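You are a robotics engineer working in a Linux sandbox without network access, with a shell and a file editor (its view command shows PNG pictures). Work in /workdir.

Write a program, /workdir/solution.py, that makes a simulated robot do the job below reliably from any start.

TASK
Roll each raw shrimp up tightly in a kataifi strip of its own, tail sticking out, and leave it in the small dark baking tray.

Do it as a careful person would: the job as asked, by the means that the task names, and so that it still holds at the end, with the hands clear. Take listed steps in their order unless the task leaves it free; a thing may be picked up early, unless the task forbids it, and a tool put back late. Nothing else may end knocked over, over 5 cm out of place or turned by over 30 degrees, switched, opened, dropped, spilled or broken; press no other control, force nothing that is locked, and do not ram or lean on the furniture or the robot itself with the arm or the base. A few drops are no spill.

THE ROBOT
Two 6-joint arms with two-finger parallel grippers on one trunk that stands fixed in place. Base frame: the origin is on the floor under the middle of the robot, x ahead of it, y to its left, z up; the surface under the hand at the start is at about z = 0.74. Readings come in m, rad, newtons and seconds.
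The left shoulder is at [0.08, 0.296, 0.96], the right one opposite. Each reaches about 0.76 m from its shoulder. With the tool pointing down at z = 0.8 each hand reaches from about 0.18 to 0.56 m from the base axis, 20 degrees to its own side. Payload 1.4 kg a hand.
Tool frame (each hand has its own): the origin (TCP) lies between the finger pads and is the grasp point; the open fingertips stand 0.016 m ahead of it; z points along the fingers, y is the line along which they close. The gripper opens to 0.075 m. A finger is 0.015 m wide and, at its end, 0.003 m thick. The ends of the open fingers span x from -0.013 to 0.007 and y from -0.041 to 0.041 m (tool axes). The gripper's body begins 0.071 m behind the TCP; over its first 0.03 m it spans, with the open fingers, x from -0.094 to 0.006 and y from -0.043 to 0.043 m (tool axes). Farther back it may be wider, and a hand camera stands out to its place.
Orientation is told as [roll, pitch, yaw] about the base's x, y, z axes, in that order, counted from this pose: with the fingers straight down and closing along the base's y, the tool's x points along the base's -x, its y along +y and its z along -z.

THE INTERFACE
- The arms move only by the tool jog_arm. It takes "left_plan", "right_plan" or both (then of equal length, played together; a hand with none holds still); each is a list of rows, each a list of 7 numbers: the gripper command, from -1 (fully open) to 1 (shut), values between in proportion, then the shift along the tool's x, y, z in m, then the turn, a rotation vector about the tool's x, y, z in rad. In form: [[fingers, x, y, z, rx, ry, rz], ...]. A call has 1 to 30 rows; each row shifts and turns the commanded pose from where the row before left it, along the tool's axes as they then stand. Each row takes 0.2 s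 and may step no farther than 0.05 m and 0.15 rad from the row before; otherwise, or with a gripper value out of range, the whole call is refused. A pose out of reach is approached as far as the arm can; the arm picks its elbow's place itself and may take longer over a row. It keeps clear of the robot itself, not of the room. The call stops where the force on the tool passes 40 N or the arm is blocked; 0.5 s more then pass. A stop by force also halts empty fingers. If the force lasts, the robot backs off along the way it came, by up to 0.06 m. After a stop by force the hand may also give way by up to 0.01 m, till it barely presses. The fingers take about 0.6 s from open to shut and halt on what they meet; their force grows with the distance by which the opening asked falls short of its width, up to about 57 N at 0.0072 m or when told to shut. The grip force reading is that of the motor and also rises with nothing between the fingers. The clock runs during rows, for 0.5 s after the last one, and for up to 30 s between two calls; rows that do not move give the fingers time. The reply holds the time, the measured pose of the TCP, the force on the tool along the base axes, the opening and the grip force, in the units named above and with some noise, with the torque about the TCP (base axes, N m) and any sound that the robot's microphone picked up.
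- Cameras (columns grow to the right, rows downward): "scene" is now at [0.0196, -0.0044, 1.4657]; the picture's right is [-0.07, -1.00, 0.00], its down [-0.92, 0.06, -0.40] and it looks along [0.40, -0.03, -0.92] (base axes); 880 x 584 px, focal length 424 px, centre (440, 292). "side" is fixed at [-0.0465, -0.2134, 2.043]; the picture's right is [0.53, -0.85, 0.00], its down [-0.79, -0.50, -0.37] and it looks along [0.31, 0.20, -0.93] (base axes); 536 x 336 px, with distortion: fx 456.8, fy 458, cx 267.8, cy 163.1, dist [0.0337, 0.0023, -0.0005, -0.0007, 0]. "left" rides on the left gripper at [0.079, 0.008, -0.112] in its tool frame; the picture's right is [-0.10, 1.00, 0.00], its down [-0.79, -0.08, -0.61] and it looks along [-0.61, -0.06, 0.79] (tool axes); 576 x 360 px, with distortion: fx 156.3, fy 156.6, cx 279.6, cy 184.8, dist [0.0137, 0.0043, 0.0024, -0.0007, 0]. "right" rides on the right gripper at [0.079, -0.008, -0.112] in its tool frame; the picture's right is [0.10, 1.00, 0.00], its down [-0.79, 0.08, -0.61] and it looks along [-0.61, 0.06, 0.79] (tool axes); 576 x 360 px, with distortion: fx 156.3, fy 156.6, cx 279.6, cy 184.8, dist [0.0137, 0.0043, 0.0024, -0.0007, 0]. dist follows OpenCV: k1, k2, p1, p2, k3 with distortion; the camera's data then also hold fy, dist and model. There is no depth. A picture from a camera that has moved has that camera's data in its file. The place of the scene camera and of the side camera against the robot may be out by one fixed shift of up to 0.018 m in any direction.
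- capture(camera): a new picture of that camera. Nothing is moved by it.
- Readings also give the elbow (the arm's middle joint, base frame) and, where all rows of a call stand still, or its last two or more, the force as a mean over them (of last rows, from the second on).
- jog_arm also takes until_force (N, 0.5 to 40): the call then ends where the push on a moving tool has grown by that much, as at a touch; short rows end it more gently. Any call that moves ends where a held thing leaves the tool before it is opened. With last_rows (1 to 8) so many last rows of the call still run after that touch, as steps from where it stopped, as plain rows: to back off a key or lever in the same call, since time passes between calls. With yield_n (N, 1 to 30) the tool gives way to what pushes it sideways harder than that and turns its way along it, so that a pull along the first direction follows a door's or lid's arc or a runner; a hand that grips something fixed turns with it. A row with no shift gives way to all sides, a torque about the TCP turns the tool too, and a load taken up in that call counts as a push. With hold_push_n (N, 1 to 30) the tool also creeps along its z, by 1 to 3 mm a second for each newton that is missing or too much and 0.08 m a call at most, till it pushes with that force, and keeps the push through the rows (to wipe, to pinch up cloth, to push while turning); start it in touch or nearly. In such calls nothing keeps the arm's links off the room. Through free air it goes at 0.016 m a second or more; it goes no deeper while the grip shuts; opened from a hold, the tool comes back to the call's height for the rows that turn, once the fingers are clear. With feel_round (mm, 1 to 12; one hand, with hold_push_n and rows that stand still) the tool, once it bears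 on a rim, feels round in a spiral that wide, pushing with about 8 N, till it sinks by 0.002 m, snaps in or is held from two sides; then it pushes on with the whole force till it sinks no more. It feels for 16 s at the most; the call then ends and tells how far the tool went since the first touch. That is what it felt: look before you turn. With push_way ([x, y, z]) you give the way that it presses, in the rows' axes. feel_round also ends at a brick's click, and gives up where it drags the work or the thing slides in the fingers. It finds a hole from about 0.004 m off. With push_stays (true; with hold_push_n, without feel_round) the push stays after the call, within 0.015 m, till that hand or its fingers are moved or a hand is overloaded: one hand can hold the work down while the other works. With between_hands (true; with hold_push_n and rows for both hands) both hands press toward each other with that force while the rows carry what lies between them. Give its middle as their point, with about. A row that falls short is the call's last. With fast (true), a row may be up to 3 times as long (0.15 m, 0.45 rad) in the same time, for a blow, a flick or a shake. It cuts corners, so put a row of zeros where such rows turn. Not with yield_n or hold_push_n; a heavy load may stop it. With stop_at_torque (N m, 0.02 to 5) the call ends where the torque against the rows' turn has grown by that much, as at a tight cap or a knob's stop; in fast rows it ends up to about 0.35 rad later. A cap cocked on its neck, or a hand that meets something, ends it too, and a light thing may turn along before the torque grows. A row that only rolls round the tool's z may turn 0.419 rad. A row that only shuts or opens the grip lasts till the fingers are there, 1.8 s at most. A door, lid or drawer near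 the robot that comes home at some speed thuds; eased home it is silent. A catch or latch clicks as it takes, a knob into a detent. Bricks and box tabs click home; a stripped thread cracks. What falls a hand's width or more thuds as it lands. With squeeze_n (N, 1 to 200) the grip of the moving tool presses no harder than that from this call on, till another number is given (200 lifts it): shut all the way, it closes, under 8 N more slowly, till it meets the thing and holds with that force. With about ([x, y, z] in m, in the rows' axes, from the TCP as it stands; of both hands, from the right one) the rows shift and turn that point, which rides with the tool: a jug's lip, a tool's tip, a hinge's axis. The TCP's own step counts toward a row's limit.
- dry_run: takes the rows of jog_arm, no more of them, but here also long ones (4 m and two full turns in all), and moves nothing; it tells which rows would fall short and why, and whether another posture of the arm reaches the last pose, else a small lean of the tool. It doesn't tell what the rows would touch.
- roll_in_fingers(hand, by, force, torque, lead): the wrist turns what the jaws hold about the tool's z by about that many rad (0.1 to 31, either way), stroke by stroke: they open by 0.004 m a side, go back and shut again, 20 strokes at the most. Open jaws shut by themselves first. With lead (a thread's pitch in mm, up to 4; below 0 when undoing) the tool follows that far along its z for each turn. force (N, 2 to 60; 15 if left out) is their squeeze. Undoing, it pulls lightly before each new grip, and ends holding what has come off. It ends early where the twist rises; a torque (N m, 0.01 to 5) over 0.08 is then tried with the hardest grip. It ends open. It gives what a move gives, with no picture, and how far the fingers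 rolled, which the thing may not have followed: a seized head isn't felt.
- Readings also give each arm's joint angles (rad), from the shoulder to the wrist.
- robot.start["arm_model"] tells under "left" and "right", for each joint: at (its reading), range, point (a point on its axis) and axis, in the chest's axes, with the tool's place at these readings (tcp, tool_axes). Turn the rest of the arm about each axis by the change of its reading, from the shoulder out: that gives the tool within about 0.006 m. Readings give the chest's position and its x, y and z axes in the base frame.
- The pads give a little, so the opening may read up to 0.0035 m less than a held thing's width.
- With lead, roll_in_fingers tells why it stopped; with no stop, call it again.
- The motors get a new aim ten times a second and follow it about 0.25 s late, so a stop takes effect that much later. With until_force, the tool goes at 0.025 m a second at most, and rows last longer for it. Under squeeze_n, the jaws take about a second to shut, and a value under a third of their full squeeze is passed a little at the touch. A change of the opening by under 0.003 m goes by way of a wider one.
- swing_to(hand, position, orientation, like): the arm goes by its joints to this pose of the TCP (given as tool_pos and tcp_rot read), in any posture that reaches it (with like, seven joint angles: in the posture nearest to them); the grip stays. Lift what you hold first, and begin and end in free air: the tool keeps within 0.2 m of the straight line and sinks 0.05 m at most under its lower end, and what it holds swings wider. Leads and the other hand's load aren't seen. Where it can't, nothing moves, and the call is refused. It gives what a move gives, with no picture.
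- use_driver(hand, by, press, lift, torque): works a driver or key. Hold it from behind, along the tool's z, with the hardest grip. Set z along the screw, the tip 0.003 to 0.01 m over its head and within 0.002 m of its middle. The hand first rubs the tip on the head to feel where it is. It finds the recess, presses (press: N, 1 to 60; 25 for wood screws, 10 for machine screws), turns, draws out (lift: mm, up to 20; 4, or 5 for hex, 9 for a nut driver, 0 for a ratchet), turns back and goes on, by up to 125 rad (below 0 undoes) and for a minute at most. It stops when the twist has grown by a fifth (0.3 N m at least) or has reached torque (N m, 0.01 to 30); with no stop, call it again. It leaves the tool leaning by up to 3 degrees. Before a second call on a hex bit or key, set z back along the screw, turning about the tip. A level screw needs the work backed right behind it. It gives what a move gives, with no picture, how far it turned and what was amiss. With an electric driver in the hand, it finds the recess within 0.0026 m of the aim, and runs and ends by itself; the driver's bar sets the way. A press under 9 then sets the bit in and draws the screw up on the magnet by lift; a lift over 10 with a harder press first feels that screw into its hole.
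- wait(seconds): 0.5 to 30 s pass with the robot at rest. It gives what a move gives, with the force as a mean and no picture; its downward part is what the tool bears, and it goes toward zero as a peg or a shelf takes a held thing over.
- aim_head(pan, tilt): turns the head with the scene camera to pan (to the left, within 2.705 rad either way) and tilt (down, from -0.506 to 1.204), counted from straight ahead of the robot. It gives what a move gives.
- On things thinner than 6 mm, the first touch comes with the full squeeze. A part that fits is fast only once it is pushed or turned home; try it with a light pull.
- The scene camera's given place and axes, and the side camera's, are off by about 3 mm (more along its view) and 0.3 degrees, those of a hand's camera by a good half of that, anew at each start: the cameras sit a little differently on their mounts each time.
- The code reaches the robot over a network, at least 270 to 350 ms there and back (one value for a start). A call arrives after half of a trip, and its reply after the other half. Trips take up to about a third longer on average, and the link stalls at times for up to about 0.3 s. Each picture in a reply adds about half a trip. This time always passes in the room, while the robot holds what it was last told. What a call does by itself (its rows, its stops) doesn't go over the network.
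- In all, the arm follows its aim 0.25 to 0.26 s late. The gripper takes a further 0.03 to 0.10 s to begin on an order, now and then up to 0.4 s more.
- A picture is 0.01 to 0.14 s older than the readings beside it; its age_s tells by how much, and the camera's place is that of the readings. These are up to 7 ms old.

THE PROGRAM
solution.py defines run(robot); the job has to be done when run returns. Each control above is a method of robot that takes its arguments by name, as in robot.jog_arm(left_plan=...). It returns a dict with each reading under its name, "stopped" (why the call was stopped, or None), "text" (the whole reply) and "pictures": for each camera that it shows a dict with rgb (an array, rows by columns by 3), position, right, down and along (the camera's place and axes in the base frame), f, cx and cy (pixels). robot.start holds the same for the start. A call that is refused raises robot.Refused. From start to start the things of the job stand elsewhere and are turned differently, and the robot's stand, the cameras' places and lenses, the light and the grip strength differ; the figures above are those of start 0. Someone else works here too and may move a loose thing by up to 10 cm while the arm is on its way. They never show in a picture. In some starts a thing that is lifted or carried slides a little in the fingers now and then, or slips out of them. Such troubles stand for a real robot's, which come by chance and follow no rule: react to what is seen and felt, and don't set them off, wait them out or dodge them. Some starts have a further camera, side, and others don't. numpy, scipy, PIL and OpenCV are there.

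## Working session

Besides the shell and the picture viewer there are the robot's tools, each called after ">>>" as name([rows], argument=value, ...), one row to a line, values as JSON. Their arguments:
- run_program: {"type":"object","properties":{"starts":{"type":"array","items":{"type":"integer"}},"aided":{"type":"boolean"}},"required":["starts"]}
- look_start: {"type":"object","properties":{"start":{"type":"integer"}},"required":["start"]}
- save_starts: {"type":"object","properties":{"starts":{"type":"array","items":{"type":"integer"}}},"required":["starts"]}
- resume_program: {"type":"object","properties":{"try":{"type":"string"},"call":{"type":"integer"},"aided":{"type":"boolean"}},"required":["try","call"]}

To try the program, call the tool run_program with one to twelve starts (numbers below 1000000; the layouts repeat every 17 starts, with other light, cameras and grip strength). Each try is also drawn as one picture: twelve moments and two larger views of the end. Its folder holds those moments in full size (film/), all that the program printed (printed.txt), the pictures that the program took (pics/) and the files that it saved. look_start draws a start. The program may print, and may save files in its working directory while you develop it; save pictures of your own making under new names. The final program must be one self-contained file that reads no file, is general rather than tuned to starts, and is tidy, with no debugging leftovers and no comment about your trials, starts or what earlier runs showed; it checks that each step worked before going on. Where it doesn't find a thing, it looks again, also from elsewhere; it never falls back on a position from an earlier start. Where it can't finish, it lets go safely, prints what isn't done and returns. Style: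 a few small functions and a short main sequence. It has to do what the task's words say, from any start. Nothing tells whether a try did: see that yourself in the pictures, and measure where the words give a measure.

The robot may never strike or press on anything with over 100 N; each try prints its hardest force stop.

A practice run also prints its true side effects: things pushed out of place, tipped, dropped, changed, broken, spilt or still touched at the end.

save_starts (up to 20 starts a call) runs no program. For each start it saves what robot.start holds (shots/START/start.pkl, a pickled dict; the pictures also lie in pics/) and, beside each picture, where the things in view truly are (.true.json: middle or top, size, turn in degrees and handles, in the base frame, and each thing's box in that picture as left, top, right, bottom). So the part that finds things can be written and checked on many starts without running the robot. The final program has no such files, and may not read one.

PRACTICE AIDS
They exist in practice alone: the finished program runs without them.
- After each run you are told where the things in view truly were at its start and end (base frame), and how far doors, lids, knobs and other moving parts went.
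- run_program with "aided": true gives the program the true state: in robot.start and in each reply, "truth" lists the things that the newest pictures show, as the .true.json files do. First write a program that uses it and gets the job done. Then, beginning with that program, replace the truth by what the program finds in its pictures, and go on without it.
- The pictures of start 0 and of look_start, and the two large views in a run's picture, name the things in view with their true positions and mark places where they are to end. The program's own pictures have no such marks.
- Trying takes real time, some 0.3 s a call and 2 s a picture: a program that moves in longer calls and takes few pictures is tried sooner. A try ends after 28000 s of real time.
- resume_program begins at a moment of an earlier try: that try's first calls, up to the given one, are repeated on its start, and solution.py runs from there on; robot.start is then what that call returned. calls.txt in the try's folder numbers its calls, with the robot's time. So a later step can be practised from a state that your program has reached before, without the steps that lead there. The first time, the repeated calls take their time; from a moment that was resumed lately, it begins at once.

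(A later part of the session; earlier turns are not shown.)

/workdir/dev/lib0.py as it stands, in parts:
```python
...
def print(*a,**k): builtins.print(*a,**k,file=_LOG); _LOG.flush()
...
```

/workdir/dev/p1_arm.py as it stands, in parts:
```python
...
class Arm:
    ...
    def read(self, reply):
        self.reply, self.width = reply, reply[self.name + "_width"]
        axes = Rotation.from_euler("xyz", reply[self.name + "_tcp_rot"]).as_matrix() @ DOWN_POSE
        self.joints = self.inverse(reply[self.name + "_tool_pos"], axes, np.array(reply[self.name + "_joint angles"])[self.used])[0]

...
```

View /workdir/v/a.png

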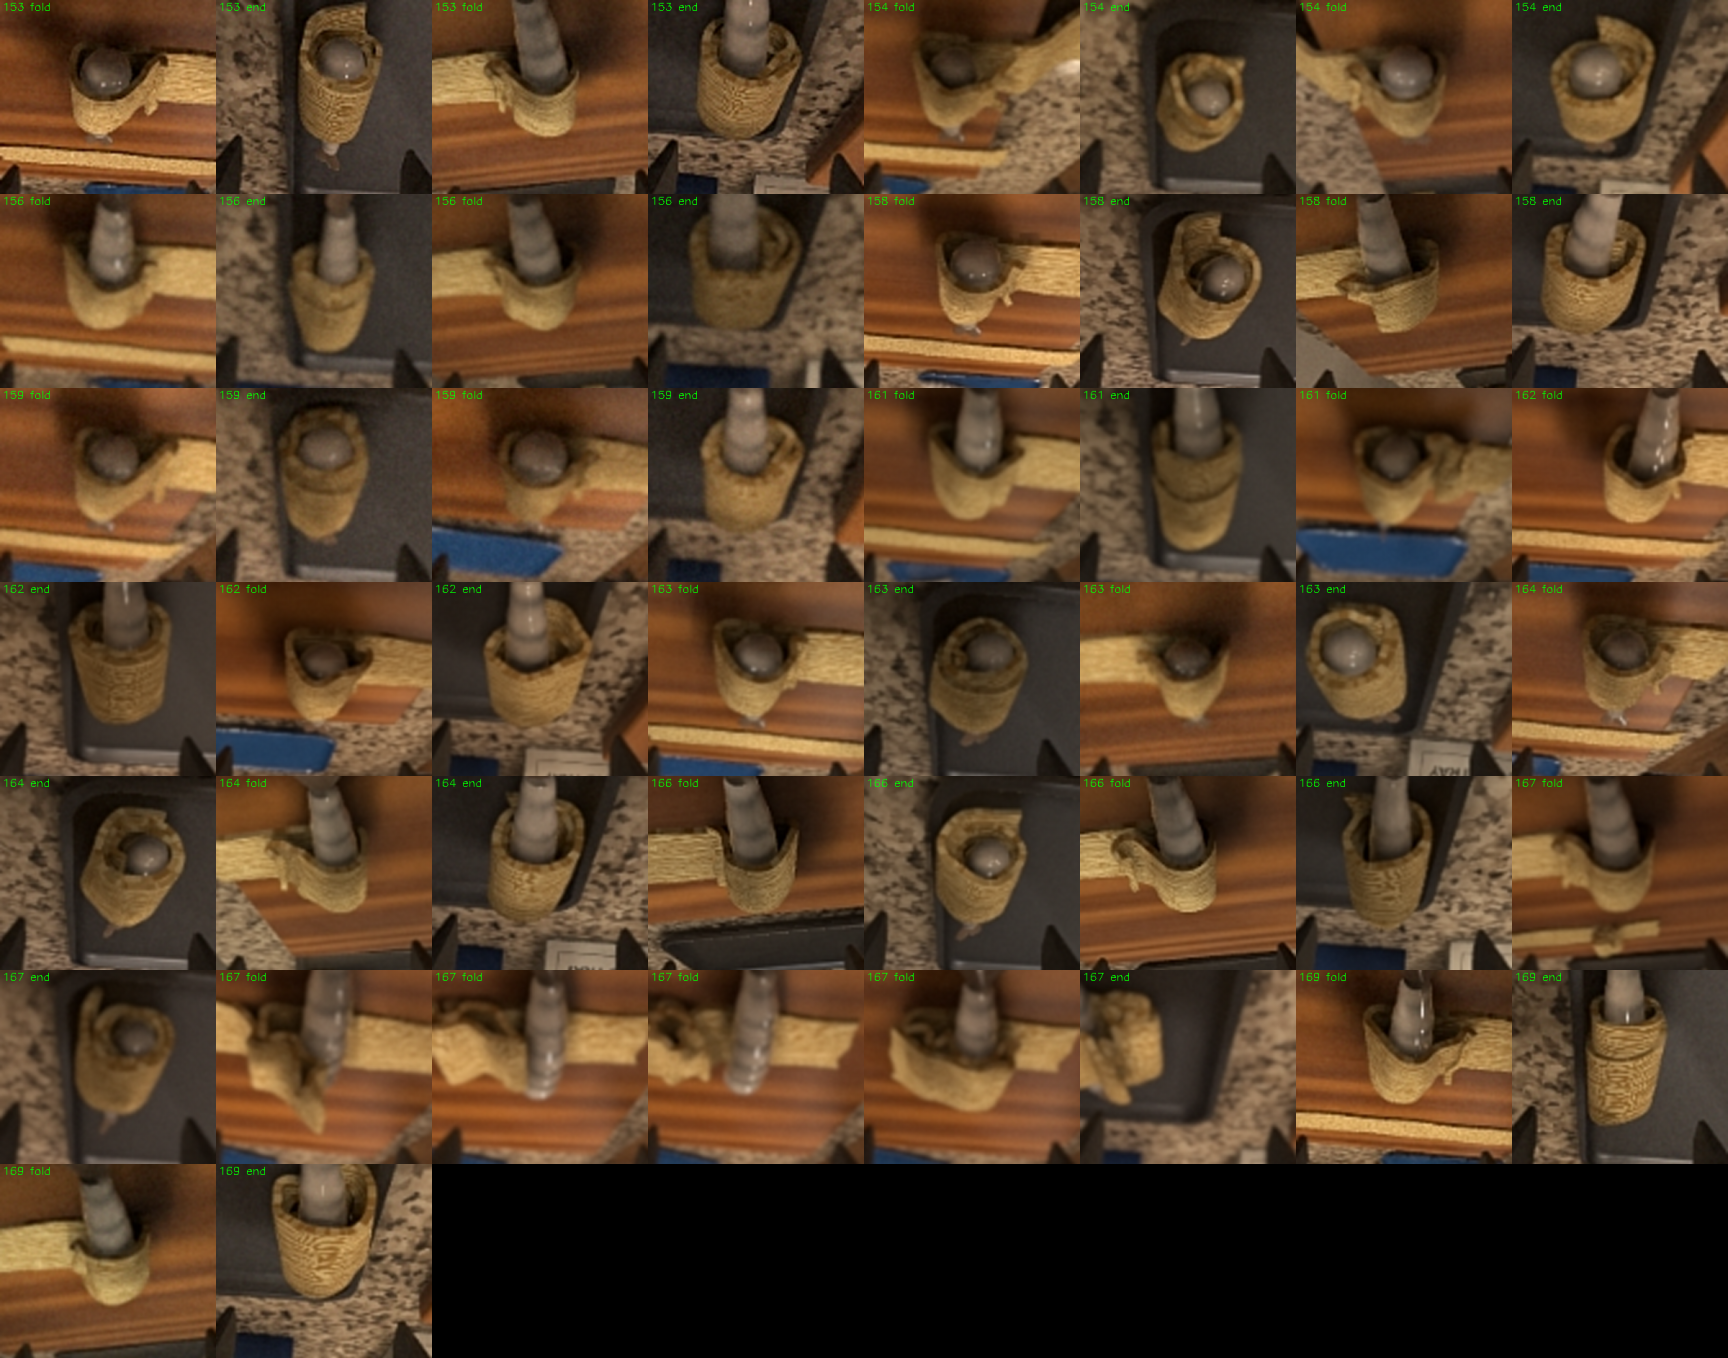

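```bash
cd /workdir; cat > dev/lays.py <<'E'
import re,sys,glob,numpy as np
A=[];B=[]
for p in sys.argv[1:]:
  for run in sorted(glob.glob('/workdir/runs/%s_start*'%p)):
    L=open(run+'/log.txt').read().split('\n'); flap={'052':68,'054':70,'057':73}.get(p,76)
    for i,l in enumerate(L):
        if 'FLAP' in l: flap=1000*float(re.search(r"FLAP': ([\d.]+)",l)[1])
        m=re.match(r'pick (\w+) \[(.*)\] floor (\S+) z(\S+) w(\S+) w(\S+)',l)
        if m and i+2<len(L) and L[i+2].startswith('laid ['):
            q=re.match(r'z(\S+) F(\S+) s(\S+),(\S+),(\S+) n(\d+) \| .* n(\d+)',L[i+1]); s=re.match(r'laid \[\s*(\S+?)\.\s+(\S+?)\.\].* y(\S+) a.* r(\d+)',L[i+2])
            if not(q and s): continue
            (B if m[3]=='-1.0' else A).append((float(s[1])-flap,float(s[2]),int(s[3]),'%s.%s f%s w%s>%s z%s F%s h%s n%s'%(p[1:],run.split('start')[-1],m[3],m[5],m[6],q[1],q[2],q[5][:-2],q[7])))
for n,R in (('first',A),('board',B)):
    e=np.array([r[:3] for r in R]); print(n,len(R),'mean',e.mean(0).round(1),'sd',e.std(0).round(1),'>5:',np.mean(np.abs(e[:,0])>5).round(2))
    for r in R:
        if abs(r[0])>5 or abs(r[1])>6 or abs(r[2])>7 or int(r[3].split('n')[-1])<229: print('  ',*r)
E
python3 dev/lays.py 052 054 057 058; grep -h "w0.0$" runs/05[2478]_start*/log.txt | grep -c pick;  grep "w0.0$" runs/05[2478]_start*/log.txt | grep pick | cut -c6-100; grep -n -B1 -A1 "STOP" runs/058_start156/calls.log | cut -c1-140 | head -12; grep STOP runs/058_start156/log.txt | head -2
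```

```text
first 101 mean [-0.   0.7  1.3] sd [5.8 5.7 4.3] >5: 0.2
   0.0 -1.0 2 52.69 f-3.8 w20.6>20.6 z0.2 F1 h15 n223
   -3.0 -3.0 0 52.69 f-1.6 w20.9>20.9 z0.2 F1 h20 n224
   0.0 2.0 3 52.70 f1.0 w20.5>20.5 z0.9 F1 h18 n202
   -3.0 1.0 4 52.70 f0.1 w20.7>20.7 z0.5 F1 h19 n207
   3.0 15.0 0 52.73 f-4.9 w20.4>20.4 z1.1 F1 h14 n229
   3.0 -1.0 1 52.74 f-0.4 w20.6>20.6 z0.3 F0 h13 n221
   -14.0 -0.0 1 52.74 f-1.3 w23.0>19.3 z3.1 F7 h12 n223
   7.0 9.0 2 52.75 f-6.8 w20.7>20.7 z0.1 F2 h13 n182
   4.0 5.0 1 52.75 f0.5 w21.1>21.1 z-1.3 F2 h13 n187
   11.0 9.0 9 52.77 f-5.7 w20.0>20.0 z-1.9 F7 h13 n223
   13.0 -14.0 21 52.79 f-5.1 w20.8>20.8 z-0.6 F6 h12 n224
   5.0 -19.0 6 52.79 f4.1 w20.0>20.0 z0.4 F8 h12 n223
   2.0 -8.0 0 52.80 f0.3 w20.7>20.7 z0.6 F1 h15 n199
   -4.0 2.0 1 52.80 f-4.4 w19.8>19.8 z-0.4 F1 h18 n213
   7.0 7.0 3 52.83 f-3.1 w20.6>20.6 z1.3 F3 h13 n179
   -1.0 -4.0 0 52.83 f1.1 w21.1>21.1 z-0.6 F1 h16 n181
   -8.0 0.0 1 54.100 f-4.2 w20.1>20.1 z2.3 F3 h14 n182
   0.0 0.0 2 54.100 f1.3 w20.7>20.7 z-0.8 F1 h16 n186
   6.0 2.0 0 54.102 f0.1 w20.7>20.7 z0.5 F1 h15 n230
   2.0 -1.0 0 54.103 f-4.2 w21.2>21.2 z1.0 F2 h17 n223
   2.0 2.0 4 54.103 f-1.9 w22.0>21.3 z-0.2 F1 h14 n225
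   0.0 1.0 4 54.104 f1.0 w20.9>20.9 z-0.9 F0 h19 n203
   -3.0 -1.0 4 54.104 f-0.4 w20.7>20.7 z-0.4 F1 h14 n198
   7.0 -7.0 0 54.105 f6.4 w20.3>20.3 z3.8 F4 h12 n230
   1.0 -12.0 0 54.105 f-0.2 w24.1>20.6 z2.5 F11 h13 n150
   4.0 11.0 0 54.107 f-5.7 w20.1>20.1 z-1.1 F1 h12 n229
   -4.0 7.0 0 54.107 f1.0 w19.9>19.9 z-0.5 F1 h18 n229
   -6.0 -1.0 0 54.108 f-0.7 w20.5>20.5 z-0.8 F3 h12 n213
   -2.0 -3.0 4 54.108 f-1.6 w22.0>21.3 z-0.5 F2 h13 n215
   1.0 3.0 0 54.109 f-7.3 w21.1>21.1 z0.5 F-0 h13 n181
   -5.0 3.0 -3 54.109 f2.0 w22.4>22.4 z-0.4 F2 h13 n188
   -21.0 -5.0 0 57.137 f-4.1 w21.0>21.0 z-1.8 F2 h12 n206
   1.0 -3.0 0 57.137 f-0.9 w20.6>20.6 z1.0 F1 h17 n224
   -2.0 3.0 0 57.138 f1.0 w20.9>20.9 z1.7 F1 h18 n195
   -1.0 -3.0 0 57.138 f-0.4 w21.1>21.1 z0.5 F1 h17 n215
   4.0 -9.0 0 57.139 f6.8 w20.6>20.6 z2.0 F3 h12 n230
   7.0 3.0 2 57.140 f-2.6 w21.3>21.3 z0.5 F1 h14 n229
   4.0 14.0 -1 57.141 f-5.9 w20.0>20.0 z1.2 F1 h14 n229
   -3.0 -5.0 0 57.141 f-1.6 w20.7>20.7 z-1.0 F1 h17 n221
   -2.0 -2.0 9 57.142 f-0.9 w22.4>20.1 z2.4 F1 h12 n223
   0.0 4.0 0 57.142 f-0.7 w20.4>20.4 z0.8 F2 h16 n224
   1.0 10.0 2 57.144 f-4.8 w20.5>20.9 z-0.6 F0 h14 n230
   -12.0 3.0 15 57.145 f-2.9 w20.6>20.6 z0.6 F3 h12 n229
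   -3.0 7.0 0 57.145 f-6.7 w20.6>20.6 z1.0 F-0 h17 n231
   3.0 10.0 4 57.146 f-8.5 w20.6>20.6 z1.1 F1 h18 n231
   -7.0 -6.0 -8 57.150 f4.8 w19.7>19.7 z3.8 F6 h13 n225
   -17.0 -3.0 5 57.150 f1.0 w22.1>22.1 z0.8 F2 h17 n231
   3.0 1.0 0 58.154 f-5.2 w20.6>20.7 z-0.9 F1 h14 n223
   -1.0 -1.0 3 58.154 f-2.0 w21.1>21.1 z-0.1 F1 h16 n225
   -2.0 4.0 0 58.158 f-6.1 w20.6>20.6 z-1.0 F0 h14 n216
   -4.0 -4.0 -1 58.158 f-1.5 w20.6>20.6 z-0.9 F0 h16 n223
   0.0 2.0 0 58.159 f-1.7 w21.2>21.2 z-0.8 F1 h11 n222
   -7.0 15.0 11 58.159 f-1.1 w22.4>20.0 z1.9 F5 h11 n221
   1.0 3.0 4 58.161 f-4.7 w20.7>20.7 z-0.1 F2 h15 n220
   1.0 1.0 1 58.161 f0.1 w20.9>20.9 z-0.1 F1 h14 n224
   13.0 -9.0 19 58.162 f-3.1 w20.7>20.7 z-0.9 F5 h12 n220
   2.0 -3.0 0 58.162 f-6.5 w20.6>20.6 z1.1 F2 h17 n225
   -1.0 -2.0 1 58.164 f-6.7 w20.5>20.5 z0.4 F1 h13 n223
   -3.0 12.0 1 58.164 f3.2 w20.2>20.2 z1.3 F5 h12 n224
   -17.0 7.0 -1 58.167 f-2.1 w23.3>19.9 z4.5 F4 h12 n220
   -13.0 14.0 -19 58.167 f4.3 w20.6>20.6 z2.6 F10 h13 n138
   0.0 -4.0 -1 58.167 f1.0 w21.1>21.1 z-1.6 F1 h15 n125
   13.0 -3.0 0 58.167 f1.0 w20.6>20.6 z0.6 F2 h17 n124
   19.0 6.0 0 58.167 f1.0 w21.1>21.1 z0.5 F1 h20 n121
board 42 mean [-1.8  2.3  0.7] sd [5.9 3.5 3.1] >5: 0.14
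   3.0 7.0 1 52.74 f-1.0 w20.8>20.6 z0.1 F2 h17 n223
   -1.0 -1.0 1 52.74 f-1.0 w21.1>21.1 z-1.1 F1 h17 n223
   -1.0 5.0 0 52.75 f-1.0 w21.1>21.1 z-0.1 F2 h17 n182
   -4.0 2.0 -2 52.77 f-1.0 w21.2>21.2 z0.4 F1 h17 n224
   -4.0 5.0 0 52.79 f-1.0 w21.0>21.0 z-1.0 F1 h17 n224
   5.0 0.0 1 52.79 f-1.0 w20.8>20.8 z0.5 F2 h17 n223
   -1.0 -1.0 0 52.79 f-1.0 w21.0>21.0 z-0.3 F1 h18 n223
   2.0 -1.0 0 52.80 f-1.0 w21.6>21.6 z0.3 F2 h17 n203
   0.0 1.0 0 52.83 f-1.0 w20.8>20.8 z-0.5 F1 h18 n179
   0.0 1.0 0 54.100 f-1.0 w20.7>20.7 z0.5 F2 h18 n182
   1.0 13.0 0 54.105 f-1.0 w20.6>20.6 z-0.3 F1 h16 n150
   1.0 -1.0 0 54.105 f-1.0 w21.3>21.3 z-0.1 F2 h15 n150
   -2.0 5.0 2 54.108 f-1.0 w20.8>20.8 z-1.0 F0 h17 n213
   3.0 7.0 0 54.109 f-1.0 w21.5>21.5 z0.5 F2 h18 n188
   2.0 -1.0 0 54.109 f-1.0 w22.0>22.0 z-0.4 F1 h17 n189
   -1.0 4.0 4 57.137 f-1.0 w20.6>20.6 z0.9 F0 h17 n206
   3.0 6.0 0 57.142 f-1.0 w20.7>20.7 z1.3 F2 h19 n223
   -12.0 4.0 0 57.150 f-1.0 w21.1>21.1 z0.6 F3 h16 n231
   -20.0 -7.0 19 57.150 f-1.0 w21.1>20.7 z0.8 F4 h18 n231
   -25.0 6.0 -3 57.150 f-1.0 w20.7>20.7 z1.5 F4 h16 n231
   -12.0 3.0 0 57.150 f-1.0 w21.1>21.1 z1.8 F3 h21 n231
   4.0 5.0 0 58.159 f-1.0 w20.8>20.8 z0.2 F2 h17 n221
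   -6.0 4.0 0 58.162 f-1.0 w21.4>21.4 z-0.9 F0 h15 n220
   7.0 2.0 0 58.164 f-1.0 w20.8>20.8 z0.8 F2 h19 n224
   2.0 0.0 0 58.164 f-1.0 w21.1>20.9 z0.2 F1 h19 n224
   -3.0 7.0 0 58.167 f-1.0 w20.9>21.1 z0.1 F0 h16 n138
   1.0 -0.0 -2 58.167 f-1.0 w21.1>21.1 z-0.2 F2 h18 n124
   -2.0 -0.0 0 58.167 f-1.0 w20.6>20.6 z-0.7 F1 h17 n121
15
052_start74/log.txt:pick left [80.  0. 20.] floor -0.5 z7.6 w23.5 w0.0
054_start105/log.txt:pick left [-87.   0.  10.] floor 0.3 z6.6 w23.6 w0.0
054_start105/log.txt:pick left [-88.   0.  10.] floor -0.1 z6.3 w23.8 w0.0
054_start105/log.txt:pick left [93.  0. 10.] floor 0.6 z7.3 w23.8 w0.0
054_start105/log.txt:pick left [93.  0. 10.] floor 0.3 z7.7 w23.6 w0.0
058_start156/log.txt:pick left [93.  0. 10.] floor 0.0 z7.3 w23.5 w0.0
058_start156/log.txt:pick left [-88.   0.  10.] floor -0.4 z7.7 w23.8 w0.0
058_start156/log.txt:pick left [-88.   0.  10.] floor -0.4 z7.3 w23.8 w0.0
058_start156/log.txt:pick left [-88.   0.  10.] floor -0.3 z8.6 w23.5 w0.0
058_start158/log.txt:pick left [34. 10. 20.] floor -6.7 z10.1 w0.0 w0.0
058_start159/log.txt:pick left [80.  0. 15.] floor -1.0 z8.0 w24.0 w0.0
058_start159/log.txt:pick left [-93.   0.  10.] floor -1.7 z7.1 w24.0 w0.0
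058_start159/log.txt:pick left [-93.   0.  10.] floor -0.9 z7.9 w22.8 w0.0
058_start162/log.txt:pick left [88.  0. 10.] floor -3.5 z6.5 w0.0 w0.0
058_start167/log.txt:pick left [-35.   0.  10.] floor -1.6 z7.5 w24.7 w0.0
187-492.4 l n16 [310.6 370.1 981.9] [-0.  0. -0.] q [-16.   1.  98.  76.  89. -13.] F [ 1. -0. -1.] w0.0 
188:499.6 l n15 [278.8  21.7 817.5] [-86.  19.  14.] q [ 46.  28. 105.  43.  65. -35.] F [-3.  2. -0.] w74.5 STOP
189:503.4 l n6 [249.2   3.8 808.4] [-86.  33.  12.] q [ 47.  38.  95.  53.  56. -36.] F [-2.  1.  1.] w74.5 STOP
190-506.5 l n5 [246.1   6.6 847.5] [-86.  34.  11.] q [ 47.  35.  91.  62.  56. -36.] F [ 1. -0. -3.] w74.5 
191-510.1 l n14 [315.1 370.4 982.5] [-1. -1. -1.] q [-15.   3.  97.  76.  89. -13.] F [ 2.  1. -0.] w74.5 
192:517.3 l n15 [253.    4.1 806. ] [-94.  20.  17.] q [ 51.  29. 106.  41.  63. -38.] F [-2.  2.  1.] w74.5 STOP
193:520.9 l n6 [249.4  -1.5 807.5] [-92.  29.  16.] q [ 49.  36.  97.  50.  57. -39.] F [-2.  2.  1.] w74.5 STOP
194-524.0 l n5 [249.5   0.5 847.7] [-92.  30.  15.] q [ 48.  33.  93.  58.  56. -39.] F [ 1. -1. -2.] w74.5 
--
208-560.9 l n16 [315.1 370.4 981.2] [-0. -0.  0.] q [-16.   2.  98.  75.  89. -13.] F [ 2. -1. -0.] w0.0 
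209:568.1 l n15 [283.3  29.8 822.3] [-85.  19.  15.] q [ 44.  26. 105.  44.  65. -36.] F [-2.  2.  1.] w75.0 STOP
210:571.9 l n6 [250.4  13.4 812.7] [-85.  33.  13.] q [ 45.  36.  98.  52.  55. -37.] F [-2.  1.  1.] w75.0 STOP
STOP left stopped in row 15 (left hand): the arm was blocked (arm near the robot's body); the comman []
STOP left  ["w 4 (row 4: the arm would meet the robot's body; short by 0.018 m and 0.087 rad)"]
```

```bash
cd /workdir/dev; wc -l p0_head.py p1_arm.py p2_see.py p3_roll.py dbg.py; cat b.sh; cat p0_head.py p1_arm.py
```

```text
  211 p0_head.py
  255 p1_arm.py
  167 p2_see.py
  631 p3_roll.py
  101 dbg.py
 1365 total
cd /workdir/dev; cat p0_head.py p1_arm.py $(ls p2_*.py 2>/dev/null) p3_roll.py dbg.py $(echo $1 | tr , ' ') > ../solution.py; shift; [ -n "$1" ] && python3 fake.py "$@"
"""Roll each shrimp up in its own kataifi strip and leave the rolls in the baking tray."""
from functools import partial
from itertools import product

import cv2
import numpy as np
from scipy import ndimage
from scipy.spatial.transform import Rotation

rad = np.radians
UP = np.array([0.0, 0.0, 1.0])
DOWN_POSE = np.diag([-1.0, 1.0, -1.0])
TIP = np.array([-0.003, 0.0, 0.016])       # middle of the fingertips in the tool frame
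HAND_CORNERS = np.array([[0.082, 0, -0.112], [-0.094, 0, -0.08], [0, 0.04, -0.08], [0, -0.04, -0.08]])   # camera and body
PLATE_EDGE = np.array([0.19, 0.872])       # they keep ahead of this x or above this z
SHOULDER_ROOM = 0.10                       # and this far from the arm's first joint
NEAREST_LANE = 0.308                       # least x at which a hand can work in the tray
OPEN = 0.075
WRIST_LAG = np.array([0, 0, 0, 0.45, 0.45, 0.45])          # in rows, behind the big joints
STICTION = rad([0.08, 0.2, 0.15, 0.5, 0.5, 0.5])
OUTWARD = rad([0, 10, -18, 8, 0, 0])       # change of the joints that takes the hand away from the trunk
JOINT_MARGIN, LEAST_ELBOW, EASY_ELBOW = rad(3), rad(28), rad(48)
ERROR_SPREAD = np.repeat([0.01, 0.06, 0.012, 0.001, 0.003], 3)   # big joints, wrist, base, camera place, camera turn

COUNTER_Z, BOARD_Z = 0.740, 0.762
BOARD_SIZE = np.array([0.26, 0.30])
STRIP_LENGTH, STRIP_WIDTH, STRIP_THICK = 0.23, 0.038, 0.002
SHRIMP_LENGTH, SHRIMP_RADIUS = 0.095, 0.0105
GRIP_TO_HEAD, GRIP_TO_TAIL = 0.0265, 0.0685                # from the thickest part, which the strip goes round
SHRIMP_TINT = np.array([-0.07, -0.105])    # log red/green and log green/blue, against the counter's
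SHADED_TINT = np.array([-0.055, -0.08])    # of a shrimp in the shade of a hand
STRIP_TINT = np.array([0.02, 0.235, 0.45])  # the same, and log brightness
TRAY_SIZE, TRAY_INSIDE = np.array([0.21, 0.17]), np.array([0.204, 0.164])
TRAY_FLOOR_Z, TRAY_RIM_Z, RIM_WIDTH = 0.744, 0.754, 0.005
FLAP = 0.078                               # length of strip before the shrimp
FOLD_RADIUS = 0.0135                       # of a shrimp in its first layer
ROLL_RADIUS, LEAST_RADIUS = 0.0165, 0.014  # of a finished roll
HEAD_TURNS = ((0.0, 1.05), (0.2, 1.0), (-0.2, 1.1), (0.0, 0.9))
OTHER_VIEWS = ((0, 0, 0.02), (0.02, 0.015, 0.03), (-0.015, -0.02, 0.03), (-0.03, 0, 0))   # shifts of a hand that looks again
GRIP_HEIGHT = 0.006                        # of the fingertips over what a gripped shrimp lies on
CARRY_DEPTH = 0.008                        # of the fingertips past the middle of a carried roll
TAILWARD = 0.005                           # it is held this far off its sleeve's middle, nearer to its balance
LEANS, ANY_LEANS, LOOK_TILT = rad([10, 15, 20, 25, 30, 5, 0]), rad(np.arange(-20, 36, 5)), rad(25)
PINCH_TILT, FOLD_TILT = rad(-8), rad(40)   # of a hand that takes the strip's end off the board, and over the shrimp
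FIRST_TILT, LAST_TILT = rad(-18), rad(42)  # between which the hand turns a roll that it holds
SCOOP_TILTS = rad([-30, -24, -18, -14])    # of a hand that takes an end which overhangs the board, best first
CARRY_TILTS = ((-15, -10, -5, 0), (-15, 0, 20, -30), (0, -20, 20, -35))   # degrees, best first: to take, lift and carry a roll
PASSING_TILTS, SETTING_TILTS = (-10, 5, 20), (42, 35, 28)                 # and to set it on the board, or at the tray's wall
EASY_END = 0.43                            # x at which a strip's far end is easily worked on
WALL_GAP = 0.003                           # left between a roll and the tray's wall
PINCH, DOUBLE_PINCH = 0.0012, 0.0022       # openings that hold one layer of strip, or two, without cutting into it
BITE = 0.022                               # length of a flat end that is pushed up between the fingers
WIPE_OPENINGS = (0.02, 0.03, 0.03, 0.03, 0.03)
GENTLE = 4                                 # squeeze on food, N


class Stuck(Exception):
    """A step that cannot be done."""


# ---------------------------------------------------------------- geometry

def turn(vector):
    return Rotation.from_rotvec(vector).as_matrix()


def turn_of(matrix):
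    return Rotation.from_matrix(matrix).as_rotvec()


def unit(vector):
    return vector / np.linalg.norm(vector, axis=-1, keepdims=True)


def heading(angle):
    return np.array([np.cos(angle), np.sin(angle), 0.0])


def wrapped(angle, period=2 * np.pi):
    return (angle + period / 2) % period - period / 2


def squared_up(matrix):
    u, _, vt = np.linalg.svd(matrix)
    return u @ vt


def pose(point, yaw, tilt=0.0, lean=0.0):
    """Fingertip place and attitude: tilt leans the hand along its closing line, lean toward its camera."""
    return np.array([*point, yaw, tilt, lean], float)


def raised(place, by):
    return place + np.r_[UP * by, 0, 0, 0]


def leaning(places, lean):
    return [np.r_[place[:5], lean] for place in places]


def attitude(place):
    return Rotation.from_euler("ZXY", [place[3], -place[4], -place[5]]).as_matrix() @ DOWN_POSE


class Frame:
    """A level frame: a point, and a heading along which its first axis runs."""

    def __init__(self, point, yaw):
        self.point, self.yaw = np.array(point, float), float(yaw)
        self.axes = turn(UP * yaw)

    def at(self, along=0.0, across=0.0, up=0.0):
        return self.point + self.axes @ [along, across, up]

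    def local(self, points):
        return (points - self.point) @ self.axes


class View:
    """A picture with the place and the lens of its camera."""

    def __init__(self, picture):
        self.rgb = np.asarray(picture["rgb"], np.float32)
        self.position = np.array(picture["position"], float)
        self.axes = squared_up(np.array([picture["right"], picture["down"], picture["along"]], float).T)
        self.lens = np.array([[picture["f"], 0, picture["cx"]], [0, picture.get("fy", picture["f"]), picture["cy"]],
                              [0, 0, 1]], float)
        self.distortion = np.array(picture.get("dist", np.zeros(5)), float)
        self.white = np.zeros(3)

    def pixels(self, points):
        x, y, z = np.moveaxis((points - self.position) @ self.axes, -1, 0)
        x, y = (np.clip(v / np.maximum(z, 1e-4), -3, 3) for v in (x, y))
        k1, k2, p1, p2, k3 = self.distortion
        r2 = x * x + y * y
        gain = 1 + r2 * (k1 + r2 * (k2 + r2 * k3))
        x, y = x * gain + 2 * p1 * x * y + p2 * (r2 + 2 * x * x), y * gain + p1 * (r2 + 2 * y * y) + 2 * p2 * x * y
        return np.stack([x, y], -1) * self.lens.diagonal()[:2] + self.lens[:2, 2]

    def rays(self, pixels):
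        """Directions through these pixels, in the camera's own axes."""
        flat = cv2.undistortPoints(np.float64(pixels).reshape(-1, 1, 2), self.lens, self.distortion)[:, 0]
        return np.c_[flat, np.ones(len(flat))]

    def colours(self, points):
        """Colours seen at a grid of points; black outside the picture."""
        return cv2.remap(self.rgb, self.pixels(points).astype(np.float32), None, cv2.INTER_LINEAR)

    def tints(self, points):
        return tint_of(self.colours(points)) - self.white


def tint_of(rgb):
    """Red against green, green against blue, and brightness, as logarithms."""
    return np.log(rgb + 4) @ np.float32([[1, 0, 0], [-1, 1, 1], [0, -1, 0]])


def grid(frame, along, across, cell):
    """Points of a level grid in this frame, between the given bounds."""
    a, b = np.meshgrid(np.arange(*along, cell), np.arange(*across, cell), indexing="ij")
    return frame.point + a[..., None] * frame.axes[:, 0] + b[..., None] * frame.axes[:, 1]


def board_corners(board, margin=0.0):
    return np.array([board.at(*(BOARD_SIZE / 2 + margin) * signs) for signs in ((-1, -1), (1, -1), (1, 1), (-1, 1))])


def board_edges(view, board, reach):
    """Where the wood ends within so many pixels of the board's sides: their numbers, and rays in the camera's axes."""
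    wood = view.colours(grid(board, (-0.1, 0.1), (-0.12, 0.12), 0.005)).reshape(-1, 3)
    ratio = np.exp(0.45 * np.percentile(tint_of(wood[wood[:, 0] >= min(40, wood[:, 0].max())])[:, 0], 60))
    picture = cv2.GaussianBlur(view.rgb, (0, 0), 0.7)
    picture = picture[..., 0] - ratio * picture[..., 1]
    corners, steps, sides, pixels = board_corners(board), np.arange(-reach - 5, reach + 5.1, 0.5), [], [np.zeros((0, 2))]
    for side, (start, end) in enumerate(zip(corners, np.roll(corners, -1, 0))):
        if np.cross(end - start, view.position - start)[2] < -0.001:
            continue                       # seen from outside, the board's flank blurs its edge
        line = view.pixels(start + np.linspace(0.04, 0.96, 60)[:, None] * (end - start))
        outward = unit(np.gradient(line, axis=0) + 1e-9) @ [[0, 1], [-1, 0]]
        spots = line[:, None] + steps[:, None] * outward[:, None]
        red = ndimage.map_coordinates(picture, spots[..., ::-1].transpose(2, 0, 1), order=1, cval=np.nan)
        spans = np.lib.stride_tricks.sliding_window_view(red, 21, axis=1)
        inner, outer = spans[..., 2:8].mean(2), spans[..., 13:].mean(2)
        beyond = np.fmax.accumulate(outer[:, ::-1], axis=1)[:, ::-1]
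        drop = np.nan_to_num(inner - np.clip(outer + beyond, 0, None) + (spans[..., 9] - spans[..., 11]) / 2)
        for row, best in enumerate(drop.argmax(1)):
            high, low = inner[row, best], outer[row, best]
            if drop[row, best] > 8 and high > 8 and low < 0.25 * high and beyond[row, best] < 0.5 * high:
                past = np.clip((spans[row, best, 5:16] - low) / (high - low), 0, 1).sum() - 5.5
                sides.append(side)
                pixels.append(spots[row, best + 10][None] + 0.5 * past * outward[row])
    return np.array(sides, int), unit(view.rays(np.vstack(pixels))) if sides else np.zeros((0, 3))


def edge_misses(position, axes, sides, rays, board):
    """The angles by which these rays of a camera pass their sides of the board."""
    corners = board_corners(board) - position
    return np.sum(rays @ axes.T * unit(np.cross(np.roll(corners, -1, 0), corners))[sides], axis=1)


def robust_fit(misses, values, spread, scales):
    """The values that make most misses small; spread tells how far from zero each is expected."""
    for scale in scales:
        now = misses(values)
        slopes = np.array([misses(values + 1e-6 * e) - now for e in np.eye(len(values))]).T / 1e-6
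        weights = 1 / (1 + (now / scale) ** 2) ** 2 / 0.025 ** 2
        values = values - np.linalg.solve(slopes.T @ (slopes * weights[:, None]) + np.diag(spread ** -2.0),
                                          slopes.T @ (weights * now) + values / spread ** 2)
    return values


# ---------------------------------------------------------------- the arms

class Arm:
    """One arm, steered by where its fingertips truly are."""

    def __init__(self, robot, name):
        self.robot, self.name = robot, name
        self.side = 1 if name == "left" else -1
        model, chest = robot.start["arm_model"][name], np.array(robot.start["chest position"])
        self.used = np.linalg.norm(model["axis"], axis=1) > 0.5
        self.zero, ranges, self.axes = (np.array(model[k])[self.used] for k in ("at", "range", "axis"))
        self.limits = np.array([ranges[:, 0] + JOINT_MARGIN, ranges[:, 1] - JOINT_MARGIN])
        self.limits[0, 2] = LEAST_ELBOW
        self.pivots = np.array(model["point"])[self.used] + chest
        self.tool = np.array(model["tcp"]) + chest, squared_up(np.array(model["tool_axes"]).T)
        self.lever = self.forward(np.array([0, 0.4, 1.5, 1.24, 1.57, 0]))[2][:3, 3:]
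        self.error = np.zeros(15)          # true minus read, in the order of ERROR_SPREAD
        self.sightings = []                # joint angles, with the board's outline as seen from there
        self.sag = np.zeros(6)             # commanded minus reached joint angles
        self.opening = OPEN
        self.white = np.zeros(3)
        self.read(robot.start)
        self.restart()
        view, (point, axes) = View(robot.start["pictures"][name]), self.aim
        self.mount = axes.T @ (view.position - point), axes.T @ view.axes

    def read(self, reply):
        self.reply, self.width = reply, reply[self.name + "_width"]
        axes = Rotation.from_euler("xyz", reply[self.name + "_tcp_rot"]).as_matrix() @ DOWN_POSE
        self.joints = self.inverse(reply[self.name + "_tool_pos"], axes, np.array(reply[self.name + "_joint angles"])[self.used])[0]

    def restart(self):
        """Go on from the measured pose, which a stop makes the commanded one."""
        self.aim = self.forward(self.joints)[:2]
        self.goal, self.going = self.joints, np.zeros(6)
        self.place = self.true_place(self.joints)

    def forward(self, joints):
        """TCP, tool axes and Jacobian at these joint angles."""
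        axes, shift, hinges, pivots = np.eye(3), np.zeros(3), [], []
        for axis, pivot, step in zip(self.axes, self.pivots, turn(unit(self.axes) * (joints - self.zero)[:, None])):
            hinges.append(axes @ axis)
            pivots.append(axes @ pivot + shift)
            axes = axes @ step
            shift = pivots[-1] - axes @ pivot
        point = axes @ self.tool[0] + shift
        return point, axes @ self.tool[1], np.c_[np.cross(hinges, point - pivots), hinges].T

    def inverse(self, point, axes, joints, low=-np.inf, high=np.inf):
        """Joint angles within these bounds for a TCP pose, and by how much they miss it. The attitude gives way first."""
        weight = np.repeat([1.0, 0.05], 3)
        for _ in range(30):
            here, turned, jacobian = self.forward(joints)
            miss = weight * np.r_[point - here, turn_of(axes @ turned.T)]
            jacobian = jacobian * weight[:, None]
            jacobian = jacobian * np.where(miss @ jacobian > 0, joints < high, joints > low)
            step = np.linalg.solve(jacobian.T @ jacobian + 1e-6 * np.eye(6), miss @ jacobian)
            if (longest := np.abs(step).max()) < 1e-4:
                break
            joints = np.clip(joints + step * min(1.0, 0.3 / longest), low, high)
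        return joints, np.linalg.norm(miss)

    def solve(self, place, seed=None):
        """Joint readings that bring the fingertips to this pose, and by how much they miss it."""
        if seed is None:
            swing = -self.side * np.arctan2(*(place[:3] - self.pivots[0])[1::-1])
            seed = np.array([swing, 0.6, 1.5, 0.9, 1.5, wrapped(self.side * place[3] + swing)])
        axes, offset = attitude(place), self.error[:6]
        joints, miss = self.inverse(place[:3] - axes @ TIP - self.base_shift(self.error), axes,
                                    np.clip(seed, *self.limits) + offset, *(self.limits + offset))
        return joints - offset, miss

    def cramped(self, joints):
        """Whether the hand is too near the trunk or the shoulder at these joint angles."""
        point, axes, _ = self.forward(joints)
        corners = point + HAND_CORNERS @ axes.T
        return np.any(np.all(corners[:, ::2] < PLATE_EDGE, axis=1) | (np.hypot(*(corners - self.pivots[0]).T[:2]) < SHOULDER_ROOM))

    def ease(self, *places):
        """The least bend of the elbow in these poses, as far as more helps; 0 if one is out of reach or cramped."""
        bend = EASY_ELBOW
        for place in places:
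            joints, miss = self.solve(place)
            if miss > 5e-4 or self.cramped(joints):
                return 0.0
            bend = min(bend, joints[2])
        return bend

    def reaches(self, *places):
        return self.ease(*places) > 0

    def least_lean(self, *places, leans=LEANS):
        """The first lean with which all these poses are reached with ease, or else best; None if there is none."""
        lean = max(leans, key=lambda lean: self.ease(*leaning(places, lean)))
        return lean if self.reaches(*leaning(places, lean)) else None

    def base_shift(self, error):
        """Wrist errors turn the hand but hardly shift the fingertips while they point down; this makes up for it."""
        return error[6:9] - self.lever @ error[3:6]

    def true_tool(self, joints, error):
        point, axes, _ = self.forward(joints + error[:6])
        return point + self.base_shift(error), axes

    def true_camera(self, joints, error):
        point, axes = self.true_tool(joints, error)
        return point + axes @ (self.mount[0] + error[9:12]), axes @ turn(error[12:]) @ self.mount[1]

    def true_place(self, joints):
        point, axes = self.true_tool(joints, self.error)
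        yaw, tilt, lean = Rotation.from_matrix(axes @ DOWN_POSE).as_euler("ZXY")
        expected = self.side * (joints[5] - joints[0])
        return pose(point + axes @ TIP, expected + wrapped(yaw - expected), -tilt, -lean)

    def rows(self, goals, widths):
        """Rows that lead each joint by its lag and friction, so that the fingertips keep to the path."""
        goals = np.vstack([goals[:1], goals, goals[-1:], goals[-1:]])
        speeds = (goals[2:] - goals[:-2]) / 2
        goals = (goals[2:] + 4 * goals[1:-1] + goals[:-2]) / 6
        rows = []
        for goal, speed, width in zip(goals, speeds, widths + widths[-1:]):
            self.going = np.clip(self.going + speed / STICTION, -1, 1)
            point, axes, _ = self.forward(goal + WRIST_LAG * speed + STICTION * self.going + self.sag)
            shift, swing = self.aim[1].T @ (point - self.aim[0]), turn_of(self.aim[1].T @ axes)
            parts = int(max(np.linalg.norm(shift) / 0.049, np.linalg.norm(swing) / 0.148)) + 1
            for part in range(parts):
                piece = turn(swing * part / parts).T @ shift / parts
                rows.append([float(1 - 2 * width / OPEN), *map(float, piece), *map(float, swing / parts)])
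            self.aim = point, axes
        return rows

    def play(self, rows, **options):
        self.read(self.robot.jog_arm(**{self.name + "_plan": rows}, **options))
        if self.reply["stopped"] or "short" in self.reply["text"]:
            note("STOP", self.name, (self.reply["stopped"] or "")[:90], [l[60:190] for l in self.reply["text"].split("\n") if "short" in l]) #DBG
            self.restart()
            if "robot's body" in self.reply["text"]:
                self.read(self.robot.jog_arm(**{self.name + "_plan": [[rows[0][0], *map(float, 0.03 * self.aim[1][0]), 0.0, 0.0, 0.0]]}))
                self.restart()
            return False
        return True

    def follow(self, goals, widths, free, thin=False):
        """Play these joint goals and openings, one for each row. True if nothing stopped the arm.

        A thin thing shifts in the fingers without being lost, so a stop for that reason does not end the move."""
        self.opening, place, first = widths[-1], self.place, 0
        while first < len(goals) - 1:
            count, before = 28, (self.aim, self.going)
            while len(rows := self.rows(goals[first:first + count + 1], widths[first:first + count + 1])) > 30:
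                count, (self.aim, self.going) = count - 1, before
            if not self.play(rows):
                if not (thin and "left the tool" in (self.reply["stopped"] or "")):
                    return False
                count = 1 + np.abs(goals[first:first + count] - self.joints).sum(1).argmin()
            first += count
        self.goal, self.place = goals[-1], place
        if free:
            self.sag = np.clip(self.sag + 0.25 * np.clip(self.goal - self.joints, -0.02, 0.02), -0.05, 0.05)
        return True

    def move(self, *places, opening=None, step=0.02, swing=0.07, free=False, thin=False):
        """Move along straight legs through these poses; an opening of 0 keeps the grip shut."""
        goals, widths, start = [self.goal], [self.opening], self.place
        openings, steps = (np.broadcast_to(v, len(places)) for v in (self.opening if opening is None else opening, step))
        for place, width, step in zip(places, openings, steps):
            leg, before = place - start, widths[-1]
            leg[3] = wrapped(leg[3])
            count = int(np.ceil(max(np.linalg.norm(leg[:3]) / step, np.linalg.norm(leg[3:]) / swing, 1e-9)))
            for share in np.arange(1, count + 1) / count:
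                goal, miss = self.solve(start + share * leg, goals[-1])
                if miss > 0.03:
                    raise Stuck("the " + self.name + " hand's way leads out of its reach")
                goals.append(goal)
                widths.append(before + share * (width - before) if before else width)
            start = place
        self.place = start
        return self.follow(np.array(goals), widths, free, thin)

    def travel(self, place, opening=None, step=0.04):
        """Go to a pose through free air, by the joints; the way bows outward where the hand would be cramped."""
        goal = self.solve(place)[0]
        count = int(max(np.abs(goal - self.goal).max() / 0.11, np.linalg.norm((place - self.place)[:3]) / step)) + 2
        goals = np.linspace(self.goal, goal, count + 1)
        if any(map(self.cramped, goals[1:-1])):
            note('BOWS', self.name, (self.place[:3] * 1000).round(), (place[:3] * 1000).round()) #DBG
            goals += np.sqrt(np.abs(np.sin(np.linspace(0, np.pi, count + 1))))[:, None] * OUTWARD
        self.place = place
        return self.follow(goals, [self.opening if opening is None else opening] * (count + 1), True)

    def feel(self, place):
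        """Lower the fingers in small steps onto the surface expected at this pose. Returns the surface's height."""
        place = raised(place, self.corner(place) + 0.009)
        self.move(place, free=True)
        idle = self.reply[self.name + "_wrist_force"][2]
        for depth in np.arange(0.002, 0.03, 0.002):
            if not self.move(raised(place, -depth)) or self.reply[self.name + "_wrist_force"][2] > idle + 7:
                break
        return self.true_place(self.joints)[2] - self.corner(place)

    def corner(self, place):
        """How far the lowest corner of a finger lies under the middle of the fingertips."""
        return self.opening / 2 * abs(np.sin(place[4])) + 0.0075 * abs(np.sin(place[5]))

    def grip(self, opening, force=200):
        """Set the opening; 0 shuts with this force. Returns the width reached."""
        self.opening = opening
        self.play([[1 - 2 * opening / OPEN] + [0.0] * 6] * 2, squeeze_n=force)
        return self.width

    def holds(self):
        return self.opening == 0 and self.width > 0.015

    def look(self):
        """A new view from the hand's camera, put at the place where that camera truly is."""
        before = 0
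        for _ in range(4):                 # a picture is older than its readings, so it counts once the next one is alike
            view = View(self.robot.capture(camera=self.name)["pictures"][self.name])
            shades = np.log(cv2.resize(view.rgb[..., 1], None, fx=1 / 6, fy=1 / 6, interpolation=cv2.INTER_AREA) + 20)
            if np.std(shades - before) < 0.04:
                break
            before = shades
        axes = view.axes @ self.mount[1].T
        self.joints = self.inverse(view.position - axes @ self.mount[0], axes, self.joints)[0]
        view.position, view.axes = self.true_camera(self.joints, self.error)
        view.white = self.white
        return view

    def seek(self, find, *hints):
        """What find makes of the hand's view, or None. The hand rises and shifts for further looks if need be."""
        home, found = self.place, find(self.look(), *hints)
        for shift in OTHER_VIEWS:
            if not found and self.reaches(place := home + np.r_[shift, 0, 0, 0]):
                self.move(place, free=True)
                found = find(self.look(), *hints)
        return found

    def learn_from(self, view, board):
        """Refit the arm's errors to all its views of the board. Returns how many edge points of this view fit."""
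        self.sightings.append((self.joints, view))
        for reach in (35, 15, 8, 4) if len(self.sightings) < 4 else (10, 4):
            edges = []
            for joints, seen in self.sightings:
                seen.position, seen.axes = self.true_camera(joints, self.error)
                edges.append((joints, board_edges(seen, board, reach)))

            def misses(error):
                return np.concatenate([edge_misses(*self.true_camera(j, error), *found, board) for j, found in edges])

            self.error = robust_fit(misses, self.error, ERROR_SPREAD, np.geomspace(reach / 150, reach / 600, 4))
        self.place = self.true_place(self.goal)
        view.position, view.axes = self.true_camera(self.joints, self.error)
        return np.sum(np.abs(edge_misses(view.position, view.axes, *edges[-1][1], board)) < 0.012)
```

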